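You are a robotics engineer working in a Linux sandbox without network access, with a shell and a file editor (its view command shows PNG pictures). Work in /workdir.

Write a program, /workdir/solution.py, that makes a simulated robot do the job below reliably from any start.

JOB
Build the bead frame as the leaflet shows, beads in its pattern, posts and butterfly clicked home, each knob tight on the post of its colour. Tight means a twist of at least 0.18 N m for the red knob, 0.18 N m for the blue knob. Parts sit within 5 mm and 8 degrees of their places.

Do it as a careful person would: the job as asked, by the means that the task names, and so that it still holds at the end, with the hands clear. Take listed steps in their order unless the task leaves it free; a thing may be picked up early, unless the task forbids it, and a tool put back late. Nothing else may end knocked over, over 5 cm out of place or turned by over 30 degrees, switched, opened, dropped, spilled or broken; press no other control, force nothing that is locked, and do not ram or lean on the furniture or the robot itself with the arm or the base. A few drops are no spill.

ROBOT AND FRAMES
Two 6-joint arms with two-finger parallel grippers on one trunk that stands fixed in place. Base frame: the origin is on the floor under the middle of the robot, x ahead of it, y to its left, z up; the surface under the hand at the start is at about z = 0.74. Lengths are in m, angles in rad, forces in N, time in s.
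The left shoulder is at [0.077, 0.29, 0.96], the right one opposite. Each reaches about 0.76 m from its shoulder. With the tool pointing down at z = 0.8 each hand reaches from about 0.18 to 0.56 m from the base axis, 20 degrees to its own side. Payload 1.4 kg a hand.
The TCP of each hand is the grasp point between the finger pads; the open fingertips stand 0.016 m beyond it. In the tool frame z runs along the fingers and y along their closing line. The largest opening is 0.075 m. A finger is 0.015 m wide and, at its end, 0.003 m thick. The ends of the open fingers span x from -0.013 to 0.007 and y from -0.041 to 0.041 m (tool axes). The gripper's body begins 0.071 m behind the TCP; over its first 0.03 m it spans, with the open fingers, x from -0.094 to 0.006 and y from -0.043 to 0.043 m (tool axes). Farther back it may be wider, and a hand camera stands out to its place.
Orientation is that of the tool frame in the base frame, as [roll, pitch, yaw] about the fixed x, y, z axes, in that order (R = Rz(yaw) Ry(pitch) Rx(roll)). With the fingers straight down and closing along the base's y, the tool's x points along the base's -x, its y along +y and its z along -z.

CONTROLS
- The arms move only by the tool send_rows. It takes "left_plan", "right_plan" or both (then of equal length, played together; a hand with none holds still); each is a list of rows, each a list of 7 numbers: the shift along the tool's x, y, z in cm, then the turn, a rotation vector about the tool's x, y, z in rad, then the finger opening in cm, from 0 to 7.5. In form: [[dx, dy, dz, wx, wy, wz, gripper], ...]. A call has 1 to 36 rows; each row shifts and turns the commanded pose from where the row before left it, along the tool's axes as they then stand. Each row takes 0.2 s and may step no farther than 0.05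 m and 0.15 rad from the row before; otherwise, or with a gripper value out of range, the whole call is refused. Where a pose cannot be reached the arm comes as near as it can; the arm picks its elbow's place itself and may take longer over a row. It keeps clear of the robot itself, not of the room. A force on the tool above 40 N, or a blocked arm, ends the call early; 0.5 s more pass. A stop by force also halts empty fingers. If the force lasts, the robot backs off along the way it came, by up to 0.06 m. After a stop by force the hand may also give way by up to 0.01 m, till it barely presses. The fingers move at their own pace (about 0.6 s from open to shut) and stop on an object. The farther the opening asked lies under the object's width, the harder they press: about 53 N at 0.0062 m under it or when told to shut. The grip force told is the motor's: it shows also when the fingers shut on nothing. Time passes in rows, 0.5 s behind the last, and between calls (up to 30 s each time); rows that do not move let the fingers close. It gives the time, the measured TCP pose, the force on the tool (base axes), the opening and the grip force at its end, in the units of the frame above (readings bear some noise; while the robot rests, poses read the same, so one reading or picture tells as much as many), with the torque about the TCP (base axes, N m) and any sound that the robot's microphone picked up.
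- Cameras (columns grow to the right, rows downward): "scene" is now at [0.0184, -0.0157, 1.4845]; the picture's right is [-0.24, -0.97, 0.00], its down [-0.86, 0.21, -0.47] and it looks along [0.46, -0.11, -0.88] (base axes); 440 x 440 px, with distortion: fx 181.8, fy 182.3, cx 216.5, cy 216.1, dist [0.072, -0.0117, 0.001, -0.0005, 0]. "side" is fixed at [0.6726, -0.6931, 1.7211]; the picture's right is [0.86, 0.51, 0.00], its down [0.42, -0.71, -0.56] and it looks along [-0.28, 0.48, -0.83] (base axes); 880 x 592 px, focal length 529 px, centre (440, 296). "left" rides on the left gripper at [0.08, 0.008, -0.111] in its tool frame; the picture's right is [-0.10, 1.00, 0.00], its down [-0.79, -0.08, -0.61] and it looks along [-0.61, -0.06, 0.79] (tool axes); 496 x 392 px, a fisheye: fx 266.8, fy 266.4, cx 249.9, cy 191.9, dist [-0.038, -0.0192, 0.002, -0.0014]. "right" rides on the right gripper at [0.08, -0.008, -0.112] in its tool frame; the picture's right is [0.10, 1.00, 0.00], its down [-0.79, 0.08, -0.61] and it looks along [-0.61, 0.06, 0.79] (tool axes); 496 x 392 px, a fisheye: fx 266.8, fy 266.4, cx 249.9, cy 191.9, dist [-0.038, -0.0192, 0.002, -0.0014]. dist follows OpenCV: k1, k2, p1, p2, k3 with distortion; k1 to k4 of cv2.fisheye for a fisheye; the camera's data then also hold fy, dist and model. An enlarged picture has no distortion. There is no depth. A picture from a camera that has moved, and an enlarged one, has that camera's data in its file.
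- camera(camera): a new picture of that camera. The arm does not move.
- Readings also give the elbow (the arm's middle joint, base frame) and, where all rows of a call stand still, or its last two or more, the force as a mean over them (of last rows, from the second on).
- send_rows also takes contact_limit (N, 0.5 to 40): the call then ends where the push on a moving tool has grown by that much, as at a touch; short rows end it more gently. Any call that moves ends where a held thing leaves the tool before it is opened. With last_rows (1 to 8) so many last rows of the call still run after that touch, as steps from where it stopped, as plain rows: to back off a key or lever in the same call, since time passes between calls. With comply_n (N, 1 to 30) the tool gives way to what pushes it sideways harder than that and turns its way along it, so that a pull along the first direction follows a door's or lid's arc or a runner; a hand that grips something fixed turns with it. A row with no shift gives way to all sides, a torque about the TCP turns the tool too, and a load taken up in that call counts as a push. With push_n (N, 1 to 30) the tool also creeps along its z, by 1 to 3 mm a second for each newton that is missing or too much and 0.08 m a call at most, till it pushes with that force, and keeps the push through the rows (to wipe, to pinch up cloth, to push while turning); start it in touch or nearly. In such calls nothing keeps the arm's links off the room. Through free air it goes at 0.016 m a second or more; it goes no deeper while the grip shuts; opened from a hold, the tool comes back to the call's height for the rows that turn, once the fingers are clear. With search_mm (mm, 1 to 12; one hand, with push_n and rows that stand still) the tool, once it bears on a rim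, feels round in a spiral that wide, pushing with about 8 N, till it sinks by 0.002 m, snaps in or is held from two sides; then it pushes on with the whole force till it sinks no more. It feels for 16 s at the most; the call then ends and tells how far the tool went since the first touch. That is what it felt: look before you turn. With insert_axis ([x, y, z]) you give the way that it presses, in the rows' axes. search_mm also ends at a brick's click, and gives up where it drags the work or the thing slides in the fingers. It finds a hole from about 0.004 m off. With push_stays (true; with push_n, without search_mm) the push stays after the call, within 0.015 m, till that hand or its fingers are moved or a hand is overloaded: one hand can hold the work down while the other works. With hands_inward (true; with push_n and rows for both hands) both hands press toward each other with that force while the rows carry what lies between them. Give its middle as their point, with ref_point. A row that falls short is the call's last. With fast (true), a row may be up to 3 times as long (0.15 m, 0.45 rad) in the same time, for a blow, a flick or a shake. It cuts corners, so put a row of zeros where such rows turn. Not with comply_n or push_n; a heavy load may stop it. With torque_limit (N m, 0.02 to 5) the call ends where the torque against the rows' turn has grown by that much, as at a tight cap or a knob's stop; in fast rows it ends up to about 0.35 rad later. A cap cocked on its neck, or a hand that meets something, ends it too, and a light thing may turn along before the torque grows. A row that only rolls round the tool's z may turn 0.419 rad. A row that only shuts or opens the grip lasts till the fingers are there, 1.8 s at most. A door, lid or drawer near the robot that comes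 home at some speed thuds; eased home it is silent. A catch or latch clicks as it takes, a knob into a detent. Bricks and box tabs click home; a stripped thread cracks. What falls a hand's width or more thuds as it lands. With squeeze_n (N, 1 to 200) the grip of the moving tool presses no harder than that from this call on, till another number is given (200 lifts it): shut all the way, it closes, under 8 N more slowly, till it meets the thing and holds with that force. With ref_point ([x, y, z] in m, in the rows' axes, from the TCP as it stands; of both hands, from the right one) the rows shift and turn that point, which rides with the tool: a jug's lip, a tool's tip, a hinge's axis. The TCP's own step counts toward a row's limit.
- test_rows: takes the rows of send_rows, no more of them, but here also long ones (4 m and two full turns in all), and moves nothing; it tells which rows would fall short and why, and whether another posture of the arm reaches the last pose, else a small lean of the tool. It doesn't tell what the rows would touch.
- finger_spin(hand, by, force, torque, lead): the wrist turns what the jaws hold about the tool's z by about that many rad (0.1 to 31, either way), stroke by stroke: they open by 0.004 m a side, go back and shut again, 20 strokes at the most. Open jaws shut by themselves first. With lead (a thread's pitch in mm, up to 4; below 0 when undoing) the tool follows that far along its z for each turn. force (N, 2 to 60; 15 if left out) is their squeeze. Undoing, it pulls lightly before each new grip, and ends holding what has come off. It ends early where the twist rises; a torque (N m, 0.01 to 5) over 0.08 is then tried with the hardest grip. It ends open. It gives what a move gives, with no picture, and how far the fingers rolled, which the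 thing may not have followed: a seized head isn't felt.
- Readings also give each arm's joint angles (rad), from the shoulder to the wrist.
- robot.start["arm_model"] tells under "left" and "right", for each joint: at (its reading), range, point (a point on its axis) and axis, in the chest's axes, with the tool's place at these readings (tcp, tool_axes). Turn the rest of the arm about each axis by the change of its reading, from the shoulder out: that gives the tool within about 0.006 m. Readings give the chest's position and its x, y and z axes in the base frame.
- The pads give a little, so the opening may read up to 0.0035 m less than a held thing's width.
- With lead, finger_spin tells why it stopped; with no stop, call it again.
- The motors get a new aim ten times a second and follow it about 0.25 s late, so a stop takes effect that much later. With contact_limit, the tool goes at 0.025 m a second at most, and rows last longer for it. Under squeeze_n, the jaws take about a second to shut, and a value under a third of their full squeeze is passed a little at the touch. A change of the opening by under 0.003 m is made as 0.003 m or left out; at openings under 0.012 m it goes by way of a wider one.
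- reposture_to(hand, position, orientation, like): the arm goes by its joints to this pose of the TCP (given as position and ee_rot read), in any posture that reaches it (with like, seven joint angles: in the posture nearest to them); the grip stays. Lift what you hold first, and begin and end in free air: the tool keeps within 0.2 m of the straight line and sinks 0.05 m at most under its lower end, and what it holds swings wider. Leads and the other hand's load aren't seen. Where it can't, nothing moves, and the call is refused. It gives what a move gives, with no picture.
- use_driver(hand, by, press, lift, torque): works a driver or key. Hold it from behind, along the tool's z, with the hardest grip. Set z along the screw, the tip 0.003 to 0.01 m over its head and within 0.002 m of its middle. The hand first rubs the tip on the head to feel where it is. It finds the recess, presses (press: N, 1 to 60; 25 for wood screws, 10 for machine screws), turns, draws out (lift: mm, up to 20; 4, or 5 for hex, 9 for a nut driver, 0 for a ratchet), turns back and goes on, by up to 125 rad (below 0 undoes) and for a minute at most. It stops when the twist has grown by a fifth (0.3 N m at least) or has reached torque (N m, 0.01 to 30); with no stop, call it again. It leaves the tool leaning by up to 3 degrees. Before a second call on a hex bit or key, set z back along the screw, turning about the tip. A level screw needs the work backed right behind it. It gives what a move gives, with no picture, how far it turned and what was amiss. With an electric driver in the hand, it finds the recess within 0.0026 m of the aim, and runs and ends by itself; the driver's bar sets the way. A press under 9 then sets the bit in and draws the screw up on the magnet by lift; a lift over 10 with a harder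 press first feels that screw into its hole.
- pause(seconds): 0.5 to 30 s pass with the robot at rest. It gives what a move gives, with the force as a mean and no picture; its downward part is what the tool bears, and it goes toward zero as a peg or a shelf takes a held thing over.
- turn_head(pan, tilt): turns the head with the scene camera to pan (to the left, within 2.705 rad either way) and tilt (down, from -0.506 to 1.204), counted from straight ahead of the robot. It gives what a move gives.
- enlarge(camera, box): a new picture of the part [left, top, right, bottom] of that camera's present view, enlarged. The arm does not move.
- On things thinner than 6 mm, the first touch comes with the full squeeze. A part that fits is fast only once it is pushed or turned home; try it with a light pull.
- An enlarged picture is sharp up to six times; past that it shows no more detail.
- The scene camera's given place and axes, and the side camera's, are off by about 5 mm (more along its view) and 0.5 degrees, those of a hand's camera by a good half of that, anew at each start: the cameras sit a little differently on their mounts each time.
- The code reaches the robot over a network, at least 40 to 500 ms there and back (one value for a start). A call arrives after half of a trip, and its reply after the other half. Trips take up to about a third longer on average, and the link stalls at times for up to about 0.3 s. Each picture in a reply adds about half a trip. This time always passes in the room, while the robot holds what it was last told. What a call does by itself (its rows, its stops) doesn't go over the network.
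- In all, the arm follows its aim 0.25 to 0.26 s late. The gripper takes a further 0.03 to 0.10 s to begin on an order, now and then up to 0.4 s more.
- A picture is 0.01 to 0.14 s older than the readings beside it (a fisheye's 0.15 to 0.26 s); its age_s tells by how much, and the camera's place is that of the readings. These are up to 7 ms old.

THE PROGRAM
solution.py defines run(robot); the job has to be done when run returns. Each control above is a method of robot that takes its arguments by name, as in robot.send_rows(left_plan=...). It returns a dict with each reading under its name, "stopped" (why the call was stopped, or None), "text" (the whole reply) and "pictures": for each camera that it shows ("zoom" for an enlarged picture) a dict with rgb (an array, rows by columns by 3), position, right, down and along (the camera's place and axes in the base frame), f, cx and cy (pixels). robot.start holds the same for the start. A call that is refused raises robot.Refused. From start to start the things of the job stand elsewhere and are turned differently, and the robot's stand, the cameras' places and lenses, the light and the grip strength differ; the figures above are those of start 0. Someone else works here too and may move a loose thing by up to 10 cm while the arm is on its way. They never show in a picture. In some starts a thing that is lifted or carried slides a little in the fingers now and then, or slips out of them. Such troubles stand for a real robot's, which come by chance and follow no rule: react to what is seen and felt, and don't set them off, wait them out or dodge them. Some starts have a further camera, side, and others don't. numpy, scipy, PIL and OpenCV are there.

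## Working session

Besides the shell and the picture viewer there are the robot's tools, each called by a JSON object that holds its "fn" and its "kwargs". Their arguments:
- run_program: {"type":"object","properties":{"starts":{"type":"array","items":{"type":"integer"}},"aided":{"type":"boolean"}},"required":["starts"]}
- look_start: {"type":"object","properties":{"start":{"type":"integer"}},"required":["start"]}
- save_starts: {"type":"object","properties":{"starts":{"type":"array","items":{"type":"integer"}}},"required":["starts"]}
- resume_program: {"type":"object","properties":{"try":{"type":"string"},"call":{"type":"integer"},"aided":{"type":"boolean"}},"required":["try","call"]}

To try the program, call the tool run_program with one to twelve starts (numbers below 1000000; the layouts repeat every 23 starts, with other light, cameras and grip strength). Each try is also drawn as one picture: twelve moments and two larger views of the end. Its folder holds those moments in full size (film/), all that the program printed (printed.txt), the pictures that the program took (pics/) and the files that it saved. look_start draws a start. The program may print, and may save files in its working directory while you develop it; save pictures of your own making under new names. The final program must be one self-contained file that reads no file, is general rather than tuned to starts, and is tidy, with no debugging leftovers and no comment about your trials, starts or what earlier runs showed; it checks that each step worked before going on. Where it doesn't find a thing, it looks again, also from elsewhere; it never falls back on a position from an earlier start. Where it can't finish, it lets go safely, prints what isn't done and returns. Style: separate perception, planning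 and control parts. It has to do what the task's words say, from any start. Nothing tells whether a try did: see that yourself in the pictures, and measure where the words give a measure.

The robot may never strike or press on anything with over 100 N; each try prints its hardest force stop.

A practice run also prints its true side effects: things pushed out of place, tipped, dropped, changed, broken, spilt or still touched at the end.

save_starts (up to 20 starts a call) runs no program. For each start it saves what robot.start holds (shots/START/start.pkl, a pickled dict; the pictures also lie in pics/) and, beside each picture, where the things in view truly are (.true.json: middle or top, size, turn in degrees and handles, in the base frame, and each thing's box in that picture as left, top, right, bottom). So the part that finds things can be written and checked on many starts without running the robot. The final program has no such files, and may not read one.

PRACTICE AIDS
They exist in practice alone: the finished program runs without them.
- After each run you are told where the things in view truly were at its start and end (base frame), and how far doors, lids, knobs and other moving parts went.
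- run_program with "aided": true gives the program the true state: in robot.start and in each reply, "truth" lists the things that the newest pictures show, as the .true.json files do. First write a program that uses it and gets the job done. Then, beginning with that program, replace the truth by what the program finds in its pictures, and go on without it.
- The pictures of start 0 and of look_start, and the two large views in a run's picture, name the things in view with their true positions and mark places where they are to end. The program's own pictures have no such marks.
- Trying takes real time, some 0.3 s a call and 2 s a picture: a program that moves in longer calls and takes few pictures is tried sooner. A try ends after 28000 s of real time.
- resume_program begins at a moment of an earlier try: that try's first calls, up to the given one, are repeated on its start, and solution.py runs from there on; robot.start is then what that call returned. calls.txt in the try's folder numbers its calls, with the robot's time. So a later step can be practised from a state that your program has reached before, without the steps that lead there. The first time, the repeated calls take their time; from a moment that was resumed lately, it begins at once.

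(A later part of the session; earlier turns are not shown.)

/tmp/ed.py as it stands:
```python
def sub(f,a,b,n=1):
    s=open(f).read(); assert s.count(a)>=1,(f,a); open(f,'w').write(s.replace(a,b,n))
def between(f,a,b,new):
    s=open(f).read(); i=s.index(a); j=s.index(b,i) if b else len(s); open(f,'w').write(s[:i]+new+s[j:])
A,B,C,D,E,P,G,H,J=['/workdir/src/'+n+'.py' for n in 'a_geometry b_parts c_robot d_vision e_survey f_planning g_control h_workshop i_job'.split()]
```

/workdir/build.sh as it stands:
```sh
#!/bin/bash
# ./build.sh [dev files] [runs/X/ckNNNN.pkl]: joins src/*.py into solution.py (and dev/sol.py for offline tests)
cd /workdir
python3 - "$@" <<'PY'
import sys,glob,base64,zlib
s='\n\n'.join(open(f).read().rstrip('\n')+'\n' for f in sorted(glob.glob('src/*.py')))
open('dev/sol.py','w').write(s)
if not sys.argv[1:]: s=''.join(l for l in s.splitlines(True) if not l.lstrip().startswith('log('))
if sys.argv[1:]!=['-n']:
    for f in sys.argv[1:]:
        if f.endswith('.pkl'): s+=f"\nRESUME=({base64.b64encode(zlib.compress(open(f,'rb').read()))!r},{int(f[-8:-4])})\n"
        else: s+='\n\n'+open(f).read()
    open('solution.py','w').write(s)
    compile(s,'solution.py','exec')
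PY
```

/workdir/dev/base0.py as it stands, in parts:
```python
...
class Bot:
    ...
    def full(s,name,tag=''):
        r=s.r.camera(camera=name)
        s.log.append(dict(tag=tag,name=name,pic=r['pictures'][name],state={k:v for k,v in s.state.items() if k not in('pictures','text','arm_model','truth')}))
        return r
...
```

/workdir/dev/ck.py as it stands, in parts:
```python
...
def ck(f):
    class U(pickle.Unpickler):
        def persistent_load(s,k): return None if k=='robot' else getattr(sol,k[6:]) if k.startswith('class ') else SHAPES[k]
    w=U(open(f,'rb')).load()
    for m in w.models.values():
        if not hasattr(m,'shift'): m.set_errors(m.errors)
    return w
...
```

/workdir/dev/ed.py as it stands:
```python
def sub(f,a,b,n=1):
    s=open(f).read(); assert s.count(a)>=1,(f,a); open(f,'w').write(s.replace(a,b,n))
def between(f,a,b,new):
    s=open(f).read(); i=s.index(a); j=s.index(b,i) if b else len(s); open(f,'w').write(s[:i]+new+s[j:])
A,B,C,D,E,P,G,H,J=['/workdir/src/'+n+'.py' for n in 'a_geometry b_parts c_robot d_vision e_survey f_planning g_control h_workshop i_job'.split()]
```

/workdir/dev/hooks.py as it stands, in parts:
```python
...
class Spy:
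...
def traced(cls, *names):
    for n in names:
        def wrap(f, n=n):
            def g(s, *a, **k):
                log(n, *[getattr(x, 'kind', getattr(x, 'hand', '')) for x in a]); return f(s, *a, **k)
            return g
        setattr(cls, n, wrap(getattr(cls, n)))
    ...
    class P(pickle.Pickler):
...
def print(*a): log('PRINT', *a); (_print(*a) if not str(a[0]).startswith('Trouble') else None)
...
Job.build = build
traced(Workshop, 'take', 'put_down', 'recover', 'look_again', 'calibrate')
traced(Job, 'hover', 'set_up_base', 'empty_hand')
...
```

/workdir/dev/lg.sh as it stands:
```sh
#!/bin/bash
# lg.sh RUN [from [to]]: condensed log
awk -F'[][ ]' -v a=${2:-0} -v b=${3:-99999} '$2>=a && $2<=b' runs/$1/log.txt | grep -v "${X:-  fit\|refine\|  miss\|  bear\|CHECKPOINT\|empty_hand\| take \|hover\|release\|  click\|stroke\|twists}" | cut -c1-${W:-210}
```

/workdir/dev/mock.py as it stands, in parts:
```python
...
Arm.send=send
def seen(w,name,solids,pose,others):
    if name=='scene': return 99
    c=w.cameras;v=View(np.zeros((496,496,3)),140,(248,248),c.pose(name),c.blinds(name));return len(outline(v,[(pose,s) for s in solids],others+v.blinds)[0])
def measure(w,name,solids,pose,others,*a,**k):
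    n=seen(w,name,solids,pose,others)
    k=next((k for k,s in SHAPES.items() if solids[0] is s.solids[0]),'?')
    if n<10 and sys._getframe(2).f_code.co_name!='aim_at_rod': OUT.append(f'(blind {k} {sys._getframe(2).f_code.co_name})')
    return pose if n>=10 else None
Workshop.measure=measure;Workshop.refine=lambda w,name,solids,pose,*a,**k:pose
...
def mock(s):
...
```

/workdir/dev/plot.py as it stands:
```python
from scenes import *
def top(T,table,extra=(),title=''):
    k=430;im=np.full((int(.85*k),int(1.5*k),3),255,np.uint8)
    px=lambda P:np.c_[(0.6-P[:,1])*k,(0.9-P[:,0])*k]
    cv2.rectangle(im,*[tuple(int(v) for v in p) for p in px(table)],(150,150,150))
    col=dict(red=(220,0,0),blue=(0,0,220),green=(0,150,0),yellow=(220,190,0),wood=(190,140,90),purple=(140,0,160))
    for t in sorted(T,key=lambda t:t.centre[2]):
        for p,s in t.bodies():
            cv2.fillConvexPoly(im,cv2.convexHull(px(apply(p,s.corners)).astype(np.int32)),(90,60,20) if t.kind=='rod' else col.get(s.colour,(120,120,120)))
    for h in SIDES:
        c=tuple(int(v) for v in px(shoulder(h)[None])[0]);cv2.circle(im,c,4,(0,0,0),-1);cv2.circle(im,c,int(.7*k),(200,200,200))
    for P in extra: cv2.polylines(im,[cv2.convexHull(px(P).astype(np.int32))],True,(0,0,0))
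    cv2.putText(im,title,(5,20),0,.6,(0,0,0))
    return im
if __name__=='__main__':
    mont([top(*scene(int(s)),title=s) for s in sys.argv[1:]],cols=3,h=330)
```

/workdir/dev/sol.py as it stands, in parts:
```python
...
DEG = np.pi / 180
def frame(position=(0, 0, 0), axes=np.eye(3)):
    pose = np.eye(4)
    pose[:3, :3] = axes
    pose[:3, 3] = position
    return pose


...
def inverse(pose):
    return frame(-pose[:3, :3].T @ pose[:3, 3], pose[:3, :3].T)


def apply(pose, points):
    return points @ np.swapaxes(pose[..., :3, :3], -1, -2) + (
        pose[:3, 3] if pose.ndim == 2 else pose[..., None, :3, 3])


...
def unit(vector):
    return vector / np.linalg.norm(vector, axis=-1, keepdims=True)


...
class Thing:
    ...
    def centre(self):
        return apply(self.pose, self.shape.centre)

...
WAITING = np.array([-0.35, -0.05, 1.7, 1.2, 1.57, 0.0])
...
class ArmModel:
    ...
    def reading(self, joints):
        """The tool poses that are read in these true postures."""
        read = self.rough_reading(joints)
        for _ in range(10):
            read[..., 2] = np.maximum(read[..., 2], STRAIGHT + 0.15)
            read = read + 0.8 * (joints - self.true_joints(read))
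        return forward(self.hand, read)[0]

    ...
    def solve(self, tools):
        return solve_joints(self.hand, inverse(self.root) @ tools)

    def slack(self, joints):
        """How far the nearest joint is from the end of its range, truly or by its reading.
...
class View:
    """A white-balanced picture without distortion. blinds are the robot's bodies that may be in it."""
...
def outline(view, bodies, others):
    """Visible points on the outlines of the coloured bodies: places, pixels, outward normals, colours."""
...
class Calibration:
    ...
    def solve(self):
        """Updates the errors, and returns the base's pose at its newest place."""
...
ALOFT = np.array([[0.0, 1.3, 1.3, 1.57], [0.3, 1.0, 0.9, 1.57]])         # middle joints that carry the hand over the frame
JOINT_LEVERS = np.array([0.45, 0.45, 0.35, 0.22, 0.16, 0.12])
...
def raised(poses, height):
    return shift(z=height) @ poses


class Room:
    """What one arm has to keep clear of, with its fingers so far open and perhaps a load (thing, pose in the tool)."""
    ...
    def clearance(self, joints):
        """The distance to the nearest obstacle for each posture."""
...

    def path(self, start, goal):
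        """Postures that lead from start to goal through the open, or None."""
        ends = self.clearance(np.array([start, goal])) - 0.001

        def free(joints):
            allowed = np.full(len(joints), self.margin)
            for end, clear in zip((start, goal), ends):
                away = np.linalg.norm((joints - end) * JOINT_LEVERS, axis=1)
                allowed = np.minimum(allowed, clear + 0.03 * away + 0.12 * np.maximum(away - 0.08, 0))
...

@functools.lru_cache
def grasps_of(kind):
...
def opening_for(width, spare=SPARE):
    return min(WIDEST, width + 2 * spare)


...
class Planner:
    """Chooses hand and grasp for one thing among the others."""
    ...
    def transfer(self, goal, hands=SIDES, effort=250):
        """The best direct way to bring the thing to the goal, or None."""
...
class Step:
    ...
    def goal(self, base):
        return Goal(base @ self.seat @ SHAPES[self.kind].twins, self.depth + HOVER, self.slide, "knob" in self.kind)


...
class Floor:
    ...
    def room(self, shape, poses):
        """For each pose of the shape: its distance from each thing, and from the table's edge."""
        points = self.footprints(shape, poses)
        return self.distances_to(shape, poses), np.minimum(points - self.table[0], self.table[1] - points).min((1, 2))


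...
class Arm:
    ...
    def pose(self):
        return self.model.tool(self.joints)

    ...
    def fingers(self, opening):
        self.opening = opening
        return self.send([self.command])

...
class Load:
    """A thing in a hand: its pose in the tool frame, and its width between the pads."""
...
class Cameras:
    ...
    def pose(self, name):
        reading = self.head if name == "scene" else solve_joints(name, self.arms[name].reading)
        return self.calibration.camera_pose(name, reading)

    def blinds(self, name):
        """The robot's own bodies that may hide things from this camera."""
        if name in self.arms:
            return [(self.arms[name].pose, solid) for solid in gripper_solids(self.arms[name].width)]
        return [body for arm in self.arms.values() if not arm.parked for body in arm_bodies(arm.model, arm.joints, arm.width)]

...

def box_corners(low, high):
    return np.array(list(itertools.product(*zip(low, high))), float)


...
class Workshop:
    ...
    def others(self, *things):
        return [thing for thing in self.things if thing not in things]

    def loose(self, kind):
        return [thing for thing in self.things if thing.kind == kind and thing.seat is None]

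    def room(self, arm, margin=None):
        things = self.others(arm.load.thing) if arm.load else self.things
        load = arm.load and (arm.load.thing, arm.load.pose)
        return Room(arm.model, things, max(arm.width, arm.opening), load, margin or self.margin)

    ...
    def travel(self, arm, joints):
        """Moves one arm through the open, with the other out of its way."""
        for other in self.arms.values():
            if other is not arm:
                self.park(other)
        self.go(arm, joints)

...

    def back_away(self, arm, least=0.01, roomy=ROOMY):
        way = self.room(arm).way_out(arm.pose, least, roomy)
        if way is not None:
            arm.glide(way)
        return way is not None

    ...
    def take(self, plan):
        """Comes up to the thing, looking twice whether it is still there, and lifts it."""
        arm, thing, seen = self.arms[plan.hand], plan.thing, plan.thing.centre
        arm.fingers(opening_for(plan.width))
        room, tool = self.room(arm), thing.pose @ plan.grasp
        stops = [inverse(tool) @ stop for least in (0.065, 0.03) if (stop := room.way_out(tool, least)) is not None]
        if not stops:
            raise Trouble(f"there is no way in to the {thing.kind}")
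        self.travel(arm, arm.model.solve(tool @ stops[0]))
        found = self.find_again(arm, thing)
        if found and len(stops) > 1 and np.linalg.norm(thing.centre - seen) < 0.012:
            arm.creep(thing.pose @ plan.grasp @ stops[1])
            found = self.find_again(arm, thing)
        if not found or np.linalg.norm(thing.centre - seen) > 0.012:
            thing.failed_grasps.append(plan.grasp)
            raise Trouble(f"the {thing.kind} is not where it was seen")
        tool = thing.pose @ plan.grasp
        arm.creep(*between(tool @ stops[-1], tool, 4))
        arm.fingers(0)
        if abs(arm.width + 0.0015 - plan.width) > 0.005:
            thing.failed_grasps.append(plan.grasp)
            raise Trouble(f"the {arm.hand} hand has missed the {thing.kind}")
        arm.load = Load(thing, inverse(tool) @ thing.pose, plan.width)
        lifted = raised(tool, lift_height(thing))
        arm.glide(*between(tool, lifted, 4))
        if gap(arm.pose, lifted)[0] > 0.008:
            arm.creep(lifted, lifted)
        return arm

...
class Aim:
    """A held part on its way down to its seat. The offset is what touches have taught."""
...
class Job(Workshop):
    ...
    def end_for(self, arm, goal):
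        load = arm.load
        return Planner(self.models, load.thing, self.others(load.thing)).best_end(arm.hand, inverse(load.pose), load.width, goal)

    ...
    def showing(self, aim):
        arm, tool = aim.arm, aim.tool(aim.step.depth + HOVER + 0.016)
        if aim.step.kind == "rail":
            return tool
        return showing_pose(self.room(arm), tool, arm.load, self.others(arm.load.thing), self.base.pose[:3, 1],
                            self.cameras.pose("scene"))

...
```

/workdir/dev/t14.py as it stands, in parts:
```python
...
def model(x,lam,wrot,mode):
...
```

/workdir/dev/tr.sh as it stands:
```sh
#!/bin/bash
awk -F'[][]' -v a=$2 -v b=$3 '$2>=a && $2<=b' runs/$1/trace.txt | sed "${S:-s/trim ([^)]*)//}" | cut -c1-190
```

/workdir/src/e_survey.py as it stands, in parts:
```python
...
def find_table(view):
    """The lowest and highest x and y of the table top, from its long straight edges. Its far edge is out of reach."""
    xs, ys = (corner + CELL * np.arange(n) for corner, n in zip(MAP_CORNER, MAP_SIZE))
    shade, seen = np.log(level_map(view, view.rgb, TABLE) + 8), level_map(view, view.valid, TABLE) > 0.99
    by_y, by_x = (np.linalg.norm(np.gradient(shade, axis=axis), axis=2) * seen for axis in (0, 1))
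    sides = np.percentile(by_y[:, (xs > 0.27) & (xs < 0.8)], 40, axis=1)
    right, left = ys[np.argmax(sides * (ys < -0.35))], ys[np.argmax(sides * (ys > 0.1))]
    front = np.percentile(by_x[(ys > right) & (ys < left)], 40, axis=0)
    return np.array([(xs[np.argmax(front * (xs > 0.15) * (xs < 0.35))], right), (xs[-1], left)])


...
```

```bash
cd /workdir && dev/tr.sh 036_start32 559 584 | cut -c1-200; cat > dev/t11.py <<'EOF'
from ck import *
w=ck('/workdir/runs/036_start32/ck0559.pkl')
step=w.steps[w.done];goal=step.goal(w.base.pose)
plans=[p for t in w.loose('ball') if (p:=Planner(w.models,t,w.others(t)).transfer(goal))]
p=min(plans,key=lambda p:p.cost);arm=w.arms[p.hand];t=p.thing
tool=raised(t.pose@p.grasp,.024);q0=arm.model.solve(tool);print(p.hand,t.centre,q0)
arm.reading=arm.model.reading(q0);arm.width=p.width;arm.opening=0;arm.load=Load(t,inverse(p.grasp),p.width)
end=Job.end_for(w,arm,goal);aim=Aim(arm,w.base,step,inverse(w.base.pose)@end)
q1=arm.model.solve(w.showing(aim));print(q1)
r=w.room(arm);print(r.clearance(np.array([q0,q1])),arm.model.slack(np.array([q0,q1])))
Q=np.linspace(q0,q1,30);print(r.clearance(Q).round(3));print(arm.model.tool(Q)[:,:3,3].round(2)[::3])
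for m in (.02,.012,.005):
    t0=time.time();print(m,w.room(arm,m).path(q0,q1),time.time()-t0)
for t in w.things: print(t.kind,t.centre.round(3))
EOF
cd dev && python3 t11.py
```

```text
[560] right at [ 0.0513 -0.5384  1.0204] read-cmd (1.0 -1.0 -2.8 | 0.0 -0.3 0.3)  F [-0.2, -3.2, 1.3] M [-0.01, 0.01, 0.03] w 0.0613  
[561] left at [0.0592 0.5072 1.0188] read-cmd (2.5 2.3 -0.2 | -0.3 0.0 -0.9)  F [-0.1, -2.6, -3.0] M [0.05, 0.04, -0.03] w 0.0524  
[562] right at [ 0.3047 -0.6081  0.8339] read-cmd (-1.3 -0.1 1.1 | 0.1 0.4 -0.6)  F [-2.4, 2.0, -0.1] M [-0.01, 0.03, 0.0] w 0.0613  
[564] right at [ 0.312  -0.6094  0.811 ] read-cmd (-0.9 0.1 1.2 | -0.0 0.2 -0.2)  F [-0.1, 0.4, 2.5] M [0.06, 0.06, 0.02] w 0.0613  
[566] right at [ 0.3158 -0.6099  0.7981] read-cmd (-1.5 -0.2 1.3 | 0.1 0.3 -0.2)  F [1.1, -1.7, 1.2] M [0.03, 0.1, -0.03] w 0.0613  
[567] right at [ 0.3192 -0.6101  0.7864] read-cmd (-1.7 -0.6 1.5 | 0.2 0.2 -0.3)  F [-2.8, 1.3, 2.5] M [-0.02, 0.04, 0.04] w 0.0613  
[568] right at [ 0.3229 -0.6097  0.7738] read-cmd (-1.4 -0.4 0.8 | 0.3 0.2 -0.2)  F [-1.2, -0.3, 2.0] M [0.07, 0.05, 0.05] w 0.0613  
[569] right at [ 0.3253 -0.6094  0.7621] read-cmd (-2.0 -0.0 0.5 | 0.4 0.2 -0.0)  F [-3.2, 2.7, 3.2] M [0.02, 0.02, 0.03] w 0.0613  
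[570] right at [ 0.3261 -0.6095  0.7622] read-cmd (-1.2 -0.1 0.6 | 0.2 0.4 0.1)  F [1.3, -4.0, 2.4] M [-0.01, 0.02, -0.06] w 0.0408  
[571] right at [ 0.3264 -0.6087  0.7841] read-cmd (-1.4 0.9 -2.0 | 0.3 0.4 -0.1)  F [-0.1, -0.7, -3.5] M [-0.05, -0.06, 0.02] w 0.0408  
[572] right at [ 0.3269 -0.6085  0.7836] read-cmd (-1.2 0.0 0.2 | 0.3 0.1 -0.2)  F [0.4, -0.6, 0.4] M [0.03, 0.03, 0.0] w 0.0408  
[573] right at [ 0.3282 -0.6077  0.783 ] read-cmd (-0.4 0.6 0.1 | 0.5 0.2 -0.1)  F [-1.5, 1.4, 1.2] M [0.04, 0.02, 0.06] w 0.0408  
[574] right at [ 0.3297 -0.4012  1.0253] read-cmd (0.7 0.5 -2.0 | 0.0 0.0 0.3)  F [-0.6, -0.7, -2.9] M [0.0, -0.07, 0.07] w 0.0408  
right [ 0.3217 -0.5964  0.7594] [-0.8484  0.6354  1.795   0.535   1.3861 -0.7963]
[ 0.9321  0.6929  0.9451  1.2628  1.469  -0.369 ]
[0.0259 0.024 ] [0.7974 0.2732]
[ 0.026  0.02   0.021  0.006 -0.002 -0.011 -0.01  -0.01  -0.012 -0.009  0.004  0.024  0.032  0.032  0.032  0.032  0.032  0.032  0.032  0.032  0.032  0.032  0.032  0.032  0.032  0.032  0.032  0.031
  0.019  0.024]
[[ 0.32 -0.6   0.78]
 [ 0.38 -0.55  0.8 ]
 [ 0.43 -0.49  0.82]
 [ 0.47 -0.43  0.84]
 [ 0.5  -0.35  0.85]
 [ 0.5  -0.27  0.87]
 [ 0.49 -0.19  0.89]
 [ 0.47 -0.11  0.91]
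 [ 0.43 -0.03  0.93]
 [ 0.37  0.03  0.95]]
0.02 None 2.0630176067352295
0.012 None 1.6416842937469482
0.005 None 1.6929490566253662
leaflet [ 0.729 -0.193  0.871]
rail [ 0.349 -0.381  0.754]
stand [0.562 0.144 0.755]
red post [ 0.467 -0.46   0.842]
blue post [ 0.473 -0.524  0.842]
butterfly [ 0.479 -0.603  0.788]
rod [0.33  0.066 0.841]
rod [0.331 0.002 0.842]
rod [0.33  0.13  0.841]
cube [0.755 0.151 0.758]
cube [0.33  0.066 0.801]
cube [0.451 0.1   0.758]
drum [0.33  0.13  0.836]
drum [0.477 0.359 0.758]
drum [0.331 0.002 0.801]
ball [ 0.322 -0.596  0.759]
ball [0.33  0.13  0.801]
ball [0.465 0.216 0.758]
red knob [ 0.518 -0.393  0.75 ]
stand [ 0.475 -0.538  0.755]
blue knob [ 0.264 -0.27   0.75 ]
base [0.33  0.066 0.761]
```

```bash
cd /workdir/dev && cat > /tmp/e2.py <<'EOF'
from ed import *
sub(E,"front = np.percentile(by_x[(ys > right) & (ys < left)], 40, axis=0)","front = np.median(by_x[np.abs(ys + 0.1) < 0.4], axis=0)")
between(P,'    def path(self, start, goal):','@functools.lru_cache','''    def exits(self, start, goal):
        """Postures that are likely to lead out of tight places, or over everything."""
        tools = self.model.tool(np.array([start, goal]))
        steps = (0.03, 0.06, 0.1, 0.17, 0.25)
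        beside = [frame(way * step) @ tool for tool in tools for step in steps
                  for aside in (tool[:3, 0], -tool[:3, 0], -tool[:3, 2]) for way in (aside, unit(Z + aside))]
        above = [raised(tool, step) for tool in tools for step in steps]
        aloft = [np.r_[joints[0], pitches, joints[5]] for joints in np.linspace(start, goal, 4) for pitches in ALOFT]
        return np.vstack([self.model.solve(np.array(beside + above)), aloft])

    def path(self, start, goal):
        """Postures that lead from start to goal through the open, or None.

        It tries the shortest route through scattered postures; where that is blocked, ways near by get a toll.
        """
        ends = self.clearance(np.array([start, goal])) - 0.001

        def spare(joints):
            allowed = np.full(len(joints), self.margin)
            for end, clear in zip((start, goal), ends):
                away = np.linalg.norm((joints - end) * JOINT_LEVERS, axis=1)
                allowed = np.minimum(allowed, clear + 0.03 * away + 0.12 * np.maximum(away - 0.08, 0))
            return self.clearance(joints) - allowed

        def blockage(a, b):
            joints = np.linspace(a, b, int(np.linalg.norm((a - b) * JOINT_LEVERS) / 0.010) + 3)
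            for some in (joints[2::5], joints):
                if (room := spare(some)).min() < 0:
                    return some[np.argmin(room)]
            return None

        def toll(place):
            away = np.linalg.norm((nodes - place) * JOINT_LEVERS, axis=1)
            return 0.04 * (away[:, None] + away - lengths < 0.015)

        verdicts, random = {(0, 1): blockage(start, goal)}, np.random.default_rng(0)
        nodes, more = np.array([start, goal]), self.exits(start, goal)
        if verdicts[0, 1] is None:
            return nodes
        for scatter in (0.15, 0.25, 0.35, 0.5, 0.7):
            middles = start + (goal - start) * np.clip(random.uniform(-0.2, 1.2, (90, 1)), 0, 1)
            more = np.vstack([more, middles + random.normal(size=middles.shape) * scatter * (0.7, 1, 1, 1, 0.5, 1)])
            nodes, more = np.vstack([nodes, more[(self.model.slack(more) > 0.07) & (spare(more) > 0.001)]]), more[:0]
            lengths = np.linalg.norm((nodes[:, None] - nodes) * JOINT_LEVERS, axis=2)
            costs = lengths + 0.02 + sum(toll(place) for place in verdicts.values() if place is not None)
            for _ in range(70):
                for (i, j), place in verdicts.items():
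                    costs[i, j] = costs[j, i] = lengths[i, j] if place is None else np.inf
                before = dijkstra(costs, indices=0, return_predecessors=True)[1]
                if before[1] < 0:
                    break
                route = [1]
                while route[0] != 0:
                    route.insert(0, before[route[0]])
                for edge in (tuple(sorted(pair)) for pair in zip(route, route[1:])):
                    if edge not in verdicts:
                        verdicts[edge] = blockage(nodes[edge[0]], nodes[edge[1]])
                    if verdicts[edge] is not None:
                        costs += toll(verdicts[edge])
                        break
                else:
                    return nodes[route]
        return None


''')
EOF
PYTHONPATH=.:$PYTHONPATH python3 /tmp/e2.py; cd .. && ./build.sh -n && cd dev && python3 t11.py | sed -n 16,45p
```

```text
0.02 [[-0.8484  0.6354  1.795   0.535   1.3861 -0.7963]
 [-0.7464  0.5156  1.595   0.7676  1.3863 -0.6449]
 [-0.2549  0.3     1.      0.9     1.57   -0.6538]
 [ 0.9321  0.6929  0.9451  1.2628  1.469  -0.369 ]] 0.1286773681640625
0.012 [[-0.8484  0.6354  1.795   0.535   1.3861 -0.7963]
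 [-0.7464  0.5156  1.595   0.7676  1.3863 -0.6449]
 [-0.2549  0.3     1.      0.9     1.57   -0.6538]
 [ 0.9321  0.6929  0.9451  1.2628  1.469  -0.369 ]] 0.1421356201171875
0.005 [[-0.8484  0.6354  1.795   0.535   1.3861 -0.7963]
 [-0.4004  0.2059  1.451   0.7595  1.3755 -0.5652]
 [ 0.9321  0.6929  0.9451  1.2628  1.469  -0.369 ]] 0.14327335357666016
leaflet [ 0.729 -0.193  0.871]
rail [ 0.349 -0.381  0.754]
stand [0.562 0.144 0.755]
red post [ 0.467 -0.46   0.842]
blue post [ 0.473 -0.524  0.842]
butterfly [ 0.479 -0.603  0.788]
rod [0.33  0.066 0.841]
rod [0.331 0.002 0.842]
rod [0.33  0.13  0.841]
cube [0.755 0.151 0.758]
cube [0.33  0.066 0.801]
cube [0.451 0.1   0.758]
drum [0.33  0.13  0.836]
drum [0.477 0.359 0.758]
drum [0.331 0.002 0.801]
ball [ 0.322 -0.596  0.759]
ball [0.33  0.13  0.801]
ball [0.465 0.216 0.758]
red knob [ 0.518 -0.393  0.75 ]
```

```bash
cd /workdir/dev && cat > /tmp/e3.py <<'EOF'
from ed import *
sub(H,'''    def back_away(self''','''    def set_fingers(self, arm, opening):
        """Opens or shuts empty fingers, at a place where nothing is in their way."""
        rooms = [Room(arm.model, self.things, width) for width in np.linspace(arm.width, opening, 5)]
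        if min(room.clearance(arm.joints[None])[0] for room in rooms) < 0.007:
            self.travel(arm, WAITING)
        arm.fingers(opening)

    def back_away(self''')
sub(H,"        arm.fingers(opening_for(plan.width))\n        room, tool","        self.set_fingers(arm, opening_for(plan.width))\n        room, tool")
sub(H,"        arm.fingers(0)\n        self.travel(arm, arm.model.solve(raised(tools[0], 0.03)))","        self.set_fingers(arm, 0)\n        self.travel(arm, arm.model.solve(raised(tools[0], 0.03)))")
s=open(H).read().replace("seen) < 0.012","seen) < ASTRAY").replace("seen) > 0.012","seen) > ASTRAY")
s=s.replace('''def box_corners(low, high):''','''ASTRAY = 0.02                            # a thing found farther than this from where it was seen needs a new plan


def box_corners(low, high):''')
open(H,'w').write(s)
sub('/workdir/dev/hooks.py',"traced(Workshop, 'take', 'put_down',","traced(Workshop, 'take', 'draw_nearer', 'put_down',")
between('/workdir/dev/mock.py','def seen(','def measure(','''def seen(w,name,solids,pose,others):
    if name=='scene': return 99
    c=w.cameras;cam=c.pose(name);P=apply(pose,np.vstack([s.bounds for s in solids]));ray=unit(unit(P-cam[:3,3]).mean(0))
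    half=np.clip(np.arccos((unit(P-cam[:3,3])@ray).min())*.8+.014/np.linalg.norm(P.mean(0)-cam[:3,3]),42/267,196/267)
    x=unit(np.cross(cam[:3,1],ray));ax=np.c_[x,np.cross(ray,x),ray]
    v=View(np.zeros((496,496,3)),248/np.tan(half),(248,248),frame(cam[:3,3],ax),c.blinds(name));o=outline(v,[(pose,s) for s in solids],others+v.blinds)[0]
    return int((unit(o-cam[:3,3])@cam[:3,2]>np.cos(60*DEG)).sum()/1.5) if len(o) else 0
''')
EOF
PYTHONPATH=.:$PYTHONPATH python3 /tmp/e3.py; cd .. && ./build.sh dev/hooks.py runs/036_start32/ck0643.pkl; cd dev; (python3 mock.py -e 1 -j .015 > /tmp/mock1.txt 2>&1 &) ; cat scenes.py; python3 plot.py 8 14
```

```text
from off import *
NAMES={'frame base':'base','wooden rod':'rod','ball bead':'ball','cube bead':'cube','drum bead':'drum','top rail':'rail','red post':'red post','red knob':'red knob'}
def scene(s):
    """things of layout s from the truth, plus leaflet/table/blue knob from the survey"""
    found,table,pat=pickle.load(open(f'/tmp/scene{s}.pkl','rb'))
    T=[Thing(k,p) for k,p in found if k in('leaflet','blue knob')]
    for t in truth(s):
        T.append(Thing(NAMES[t['name']],flat(*t['centre'][:2],t['yaw']*DEG,t['foot_top_z'][0])))
    rods=[t for t in T if t.kind=='rod']
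    if len(rods)==3:
        c=np.mean([r.pose[:3,3] for r in rods],0);d=rods[0].pose[:3,3]-rods[1].pose[:3,3]
        T.append(Thing('stand',flat(c[0],c[1],np.arctan2(d[1],d[0]))))
    for p in [t for t in T if t.kind=='red post']:
        S=flat(*p.pose[:2,3],heading(p.pose))@shift(0.08)
        T+=[Thing('stand',S),Thing('blue post',S@shift(-0.018,0,0.008)),Thing('butterfly',S@shift(0.06,0,STAND_TOP-PEG))]
    for k,n in KIT.items():
        if sum(t.kind==k for t in T)<n:
            T=[t for t in T if t.kind!=k]+[Thing(kk,p) for kk,p in found if kk==k]
    return T,table
```

View /tmp/m1.png

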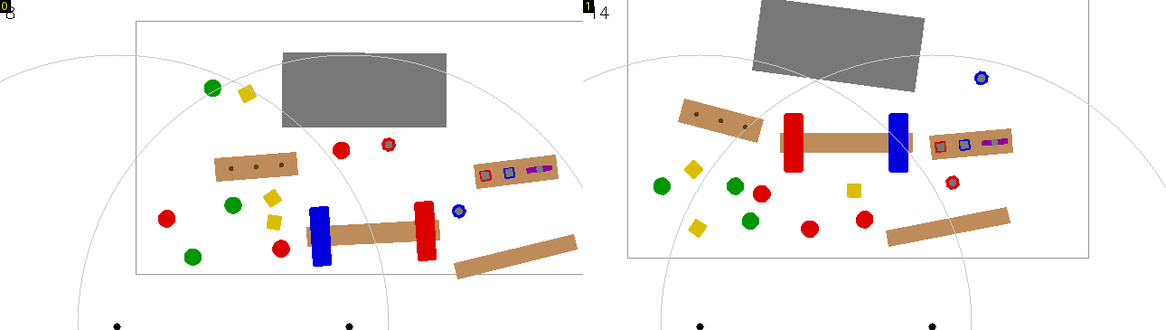

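{"fn": "resume_program", "kwargs": {"try": "036_start32", "call": 643}}

```text
start 32: the program ran to its end; ended at 1609 s after 965 calls; force stops 0; side effects: bf post blue is still touched; picture: runs/037_start32/film.png
truly, at the start (base frame, m): frame base middle [0.533, -0.158, 0.762], turned -92.0 degrees; wooden rod middle [0.566, 0.207, 0.827], turned 176.0 degrees; wooden rod middle [0.562, 0.143, 0.827], turned 176.0 degrees; wooden rod middle [0.558, 0.078, 0.827], turned 176.0 degrees; ball bead middle [0.466, 0.215, 0.757], turned 95.0 degrees; ball bead middle [0.4, -0.011, 0.757], turned 23.0 degrees; ball bead middle [0.32, -0.087, 0.757], turned -142.0 degrees; cube bead middle [0.341, 0.242, 0.757], turned 69.0 degrees; cube bead middle [0.451, 0.099, 0.757], turned -60.0 degrees; cube bead middle [0.754, 0.15, 0.757], turned 131.0 degrees; drum bead middle [0.382, 0.177, 0.757], turned -179.0 degrees; drum bead middle [0.367, 0.099, 0.757], turned 168.0 degrees; drum bead middle [0.412, 0.322, 0.757], turned -15.0 degrees; top rail middle [0.351, -0.381, 0.754], turned -100.0 degrees; red post middle [0.469, -0.461, 0.843], turned -85.0 degrees; red knob middle [0.52, -0.394, 0.75], turned 86.0 degrees
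truly, at the end (base frame, m): frame base middle [0.33, 0.065, 0.762], turned -90.0 degrees; wooden rod middle [0.329, 0.129, 0.842], turned 40.0 degrees; wooden rod middle [0.33, 0.064, 0.842], turned 86.0 degrees; wooden rod middle [0.33, 0.001, 0.842], turned 85.0 degrees; ball bead middle [0.331, 0.001, 0.871], turned 97.0 degrees; ball bead middle [0.33, 0.129, 0.801], turned 48.0 degrees; ball bead middle [0.331, 0.064, 0.836], turned -76.0 degrees; cube bead middle [0.33, 0.064, 0.801], turned 0.0 degrees; cube bead middle [0.331, 0.0, 0.836], turned -90.0 degrees; cube bead middle [0.33, 0.128, 0.871], turned 90.0 degrees; drum bead middle [0.33, 0.0, 0.801], turned 150.0 degrees; drum bead middle [0.332, 0.064, 0.871], turned -87.0 degrees; drum bead middle [0.33, 0.129, 0.836], turned -8.0 degrees; top rail middle [0.381, -0.38, 0.754], turned -100.0 degrees; red post middle [0.329, 0.2, 0.858], turned -1.0 degrees; red knob middle [0.52, -0.394, 0.75], turned 86.0 degrees
Giving up the same step has failed again and again
Not built in: blue post, rail, red knob, blue knob, butterfly.
```

```bash
cd /workdir; X=CHECKP W=250 dev/lg.sh 037_start32 643 690 | head -40; W=250 dev/lg.sh 037_start32 690 | cut -c1-300 | head -70; cat /tmp/mock1.txt | cut -c1-300
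```

```text
[643 0s] BUILD 9 cube
[643 0s] empty_hand
[643 0s] draw_nearer cube  
[649 833s]   fit cube 1 (-2.2 1.6 1.9 | 0.3 -0.3 -0.6) sup 1.00 mer 1.00 n 183
[657 845s]   fit cube 1 (22.4 -8.8 -1.0 | 0.1 0.1 -13.4) sup 0.94 mer 0.90 n 108
[657 845s] draw_nearer cube  
[662 855s]   fit cube 1 (0.8 0.7 1.8 | -0.0 0.1 -3.0) sup 0.99 mer 0.99 n 165
[670 868s]   fit cube 1 (18.6 -14.7 -3.0 | 0.0 -0.0 6.6) sup 0.41 mer 0.40 n 140
[670 868s]   fit cube 1 (16.6 -11.1 0.2 | 0.0 -0.0 27.7) sup 0.95 mer 0.97 n 113
[670 868s]   plan left cube [0.652 0.198 0.76 ] slant 40 cost 1.5 to [0.33  0.129 0.855]
[670 868s] take left
[675 876s]   fit cube 1 (-5.3 3.0 -1.0 | 0.1 -0.1 7.9) sup 0.92 mer 0.92 n 134
[678 878s]   fit cube 1 (2.1 -0.5 -2.3 | 0.1 -0.1 3.1) sup 0.83 mer 0.76 n 79
[678 878s]   fit cube 1 (2.6 -0.5 -2.5 | 0.0 -0.2 4.0) sup 0.83 mer 0.75 n 79
[684 885s] hover left cube
[687 889s]   fit cube 1 (-1.8 2.6 1.3 | -0.1 -0.1 -0.2) sup 0.93 mer 0.92 n 166
[688 889s]   fit base 1 (-0.5 -1.7 -0.3 | 0.5 -0.3 -0.1) sup 0.92 mer 0.92 n 76
[689 889s]   refine base 1 (-0.2 1.0 0.7 | 0.0 0.1 -0.2) sup 0.98 mer 0.98 n 123 z 0.7404
[690 889s]   fit rod 1 (0.1 -0.0 -0.0 | -0.1 -0.6 -0.0) sup 0.00 mer 0.00 n 0
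[706 902s] RESULT cube (0.1 -0.4 -0.3 | 0.0 0.0 0.0)
[706 902s] BUILD 10 drum
[706 902s]   plan left drum [0.479 0.359 0.758] slant 0 cost 3.0 to [0.33  0.065 0.854]
[745 945s] RESULT drum (1.1 -1.0 -1.7 | 0.0 0.0 0.0)
[745 945s] BUILD 11 ball
[745 945s]   plan left ball [0.467 0.216 0.758] slant 15 cost 1.1 to [0.33  0.001 0.854]
[778 979s] RESULT ball (0.9 -0.4 -1.0 | 0.0 0.0 0.0)
[778 979s] BUILD 12 red post
[778 979s]   plan right red post [ 0.466 -0.46   0.842] slant 35 cost 1.2 to [0.329 0.2   0.763]
[801 1008s]   head view (0.6 0.5 1.0 | -0.1 0.0 0.3) 0.97 112.0
[832 1034s]   call send_rows right {'push_n': 17} F [-2.6, -6.1, 16.2] w 0.0254 heard: snap
[842 1040s] RESULT red post (0.2 -0.9 1.4 | 0.0 0.0 0.0)
[842 1040s] BUILD 13 blue post
[842 1040s]   plan right blue post [ 0.473 -0.524  0.842] slant 15 cost 0.1 to [ 0.329 -0.071  0.764]
[861 1060s]   head view (0.3 0.2 -0.1 | -0.0 -0.0 -0.0) 0.97 245.0
[870 1064s]   head view (-0.6 0.9 -0.2 | -0.1 -0.1 0.1) 0.97 245.0
[906 1104s] PRINT Trouble: the blue post has not clicked home.
[906 1104s] recover
[907 1105s] look_again
[916 1108s]   gone [] new [] missing [] base [0.3293 0.0652] -89.8
[916 1108s] BUILD 13 blue post
[927 1115s]   head view (-0.8 1.1 0.4 | -0.0 -0.1 0.1) 0.96 244.0
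[948 1133s] LEARNED [ 6.036   0.4611 -8.    ]
[956 1137s]   head view (-1.0 1.3 1.0 | -0.1 -0.0 0.2) 0.96 244.0
[976 1154s] LEARNED [ 6.2123  0.4853 -8.    ]
[984 1157s]   head view (-1.1 1.5 1.1 | -0.1 -0.0 0.2) 0.97 244.0
[1007 1176s] LEARNED [ 6.0273  0.4845 -8.    ]
[1016 1179s]   head view (-1.1 1.6 0.1 | -0.1 -0.0 0.2) 0.96 244.0
[1039 1198s] LEARNED [ 6.2856  0.5763 -8.    ]
[1048 1201s]   head view (-0.9 1.5 0.1 | -0.1 -0.0 0.2) 0.97 245.0
[1051 1205s] PRINT Trouble: the blue post does not go in.
[1051 1205s] recover
[1052 1206s] look_again
[1061 1209s]   gone [] new [] missing [] base [0.3293 0.0652] -89.8
[1061 1209s] BUILD 13 blue post
[1070 1216s]   head view (-0.4 1.0 0.4 | -0.0 -0.1 0.1) 0.96 245.0
[1091 1234s] LEARNED [ 5.7706  0.5566 -8.    ]
[1100 1238s]   head view (-1.0 1.2 0.3 | -0.1 -0.0 0.2) 0.97 244.0
[1122 1256s] LEARNED [ 5.9745  0.6132 -8.    ]
[1129 1260s]   head view (-0.9 1.6 1.0 | -0.1 -0.0 0.2) 0.97 244.0
[1151 1278s] LEARNED [ 5.9242  0.577  -8.    ]
[1159 1281s]   head view (-1.1 1.7 1.0 | -0.1 -0.0 0.2) 0.96 244.0
[1180 1300s] LEARNED [ 5.6579  0.5925 -8.    ]
[1188 1303s]   head view (-1.1 1.4 1.0 | -0.1 -0.0 0.2) 0.96 244.0
[1191 1306s] PRINT Trouble: the blue post does not go in.
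[1191 1306s] recover
[1192 1307s] look_again
[1201 1310s]   gone [] new [] missing [] base [0.3293 0.0652] -89.7
[1201 1310s] BUILD 13 blue post
[1211 1316s]   head view (-0.7 1.1 0.3 | -0.0 -0.1 0.1) 0.96 245.0
[1234 1335s] LEARNED [ 6.9758  0.7111 -8.    ]
[1241 1338s]   head view (-1.3 1.5 1.0 | -0.1 -0.0 0.2) 0.98 244.0
[1263 1356s] LEARNED [ 5.7392  0.6188 -8.    ]
[1270 1359s]   head view (-1.2 1.6 0.6 | -0.1 -0.0 0.2) 0.97 244.0
[1291 1376s] LEARNED [ 6.5024  0.7013 -8.    ]
[1298 1380s]   head view (-1.2 1.5 0.9 | -0.1 -0.0 0.2) 0.97 244.0
[1321 1398s] LEARNED [ 6.4946  0.706  -8.    ]
[1329 1401s]   head view (-1.2 1.5 1.0 | -0.1 -0.0 0.2) 0.96 244.0
[1332 1404s] PRINT Trouble: the blue post does not go in.
[1332 1404s] recover
[1333 1405s] look_again
[1342 1408s]   gone [] new [] missing [] base [0.3294 0.0652] -89.7
[1342 1408s] BUILD 13 blue post
[1352 1415s]   head view (-0.7 1.4 0.6 | -0.0 -0.1 0.1) 0.96 245.0
[1373 1434s] LEARNED [ 5.8276  0.5973 -8.    ]
[1381 1437s]   head view (-1.2 1.8 1.0 | -0.1 -0.0 0.2) 0.96 244.0
[1404 1456s] LEARNED [ 5.9797  0.6886 -8.    ]
[1412 1459s]   head view (-1.0 1.5 0.9 | -0.1 -0.0 0.2) 0.98 244.0
[1430 1475s] LEARNED [ 6.2542  0.6602 -8.    ]
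[1437 1478s]   head view (-1.2 1.6 1.0 | -0.1 -0.0 0.2) 0.98 244.0
0 OK [-10, 21] site(0.28,0.01,-90) moves 4 [] 50s
1 OK [6, -1] site(0.34,0.01,90) moves 5 ['DRAG drum r0.706 s46 d0.08'] 31s
2 OK [25, 10] site(0.38,-0.29,-90) moves 2 ['(blind rod check_load)'] 32s
3 OK [7, 11] site(0.32,0.02,90) moves 7 [] 49s
4 OK [9, -19] site(0.33,0.01,90) moves 5 ['(blind rod check_load) x2', '(blind rod find_again)'] 41s
5 OK [10, -22] site(0.31,0.01,-90) moves 5 ['DRAG red knob r0.696 s50 d0.08', '(blind red knob check_load)'] 46s
6 OK [-7, 3] site(0.34,0.05,-90) moves 6 [] 49s
7 OK [-5, -2] site(0.34,-0.33,-90) moves 6 [] 53s
8 FAILED at butterfly [10, 17] site(0.31,-0.34,90) moves 4 ['(blind rod check_load) x3', '(blind rod find_again) x4', '(blind base sight)', '!no butterfly is within reach. x6'] 46s
9 OK [24, 7] site(0.33,-0.02,-90) moves 6 ['DRAG cube r0.717 s50 d0.08'] 46s
10 OK [11, 0] site(0.31,-0.33,-90) moves 3 ['(blind rod check_load)'] 34s
11 OK [23, 5] site(0.33,0.04,-90) moves 7 ['DRAG drum r0.680 s38 d0.08', 'DRAG red knob r0.724 s54 d0.08', '(blind red knob check_load)'] 47s
12 OK [17, 25] site(0.32,0.04,90) moves 5 ['(blind rod check_load)'] 34s
13 OK [8, 2] site(0.33,0.04,-90) moves 6 ['(blind red knob check_load)'] 50s
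14 OK [-11, 9] site(0.33,0.05,-90) moves 9 ['(blind blue knob find_again)', '!the blue knob is not where it was seen.', '(blind blue knob check_load)'] 54s
15 OK [-9, 6] site(0.33,0.05,90) moves 7 ['(blind rod check_load)', 'DRAG blue knob r0.697 s50 d0.06', '(blind blue knob check_load)'] 48s
16 OK [15, 13] site(0.32,0.04,-90) moves 6 [] 39s
17 OK [-1, 13] site(0.32,-0.04,-90) moves 5 ['(blind red knob check_load)'] 42s
18 OK [18, 13] site(0.30,0.02,-90) moves 6 ['(blind rod find_again)', '!the rod is not where it was seen.'] 44s
19 OK [-9, 6] site(0.33,0.02,-90) moves 7 [] 45s
20 OK [0, -18] site(0.31,0.02,-90) moves 6 [] 32s
21 OK [11, 5] site(0.33,0.05,90) moves 6 [] 41s
22 OK [11, 5] site(0.34,0.04,-90) moves 5 [] 30s
```

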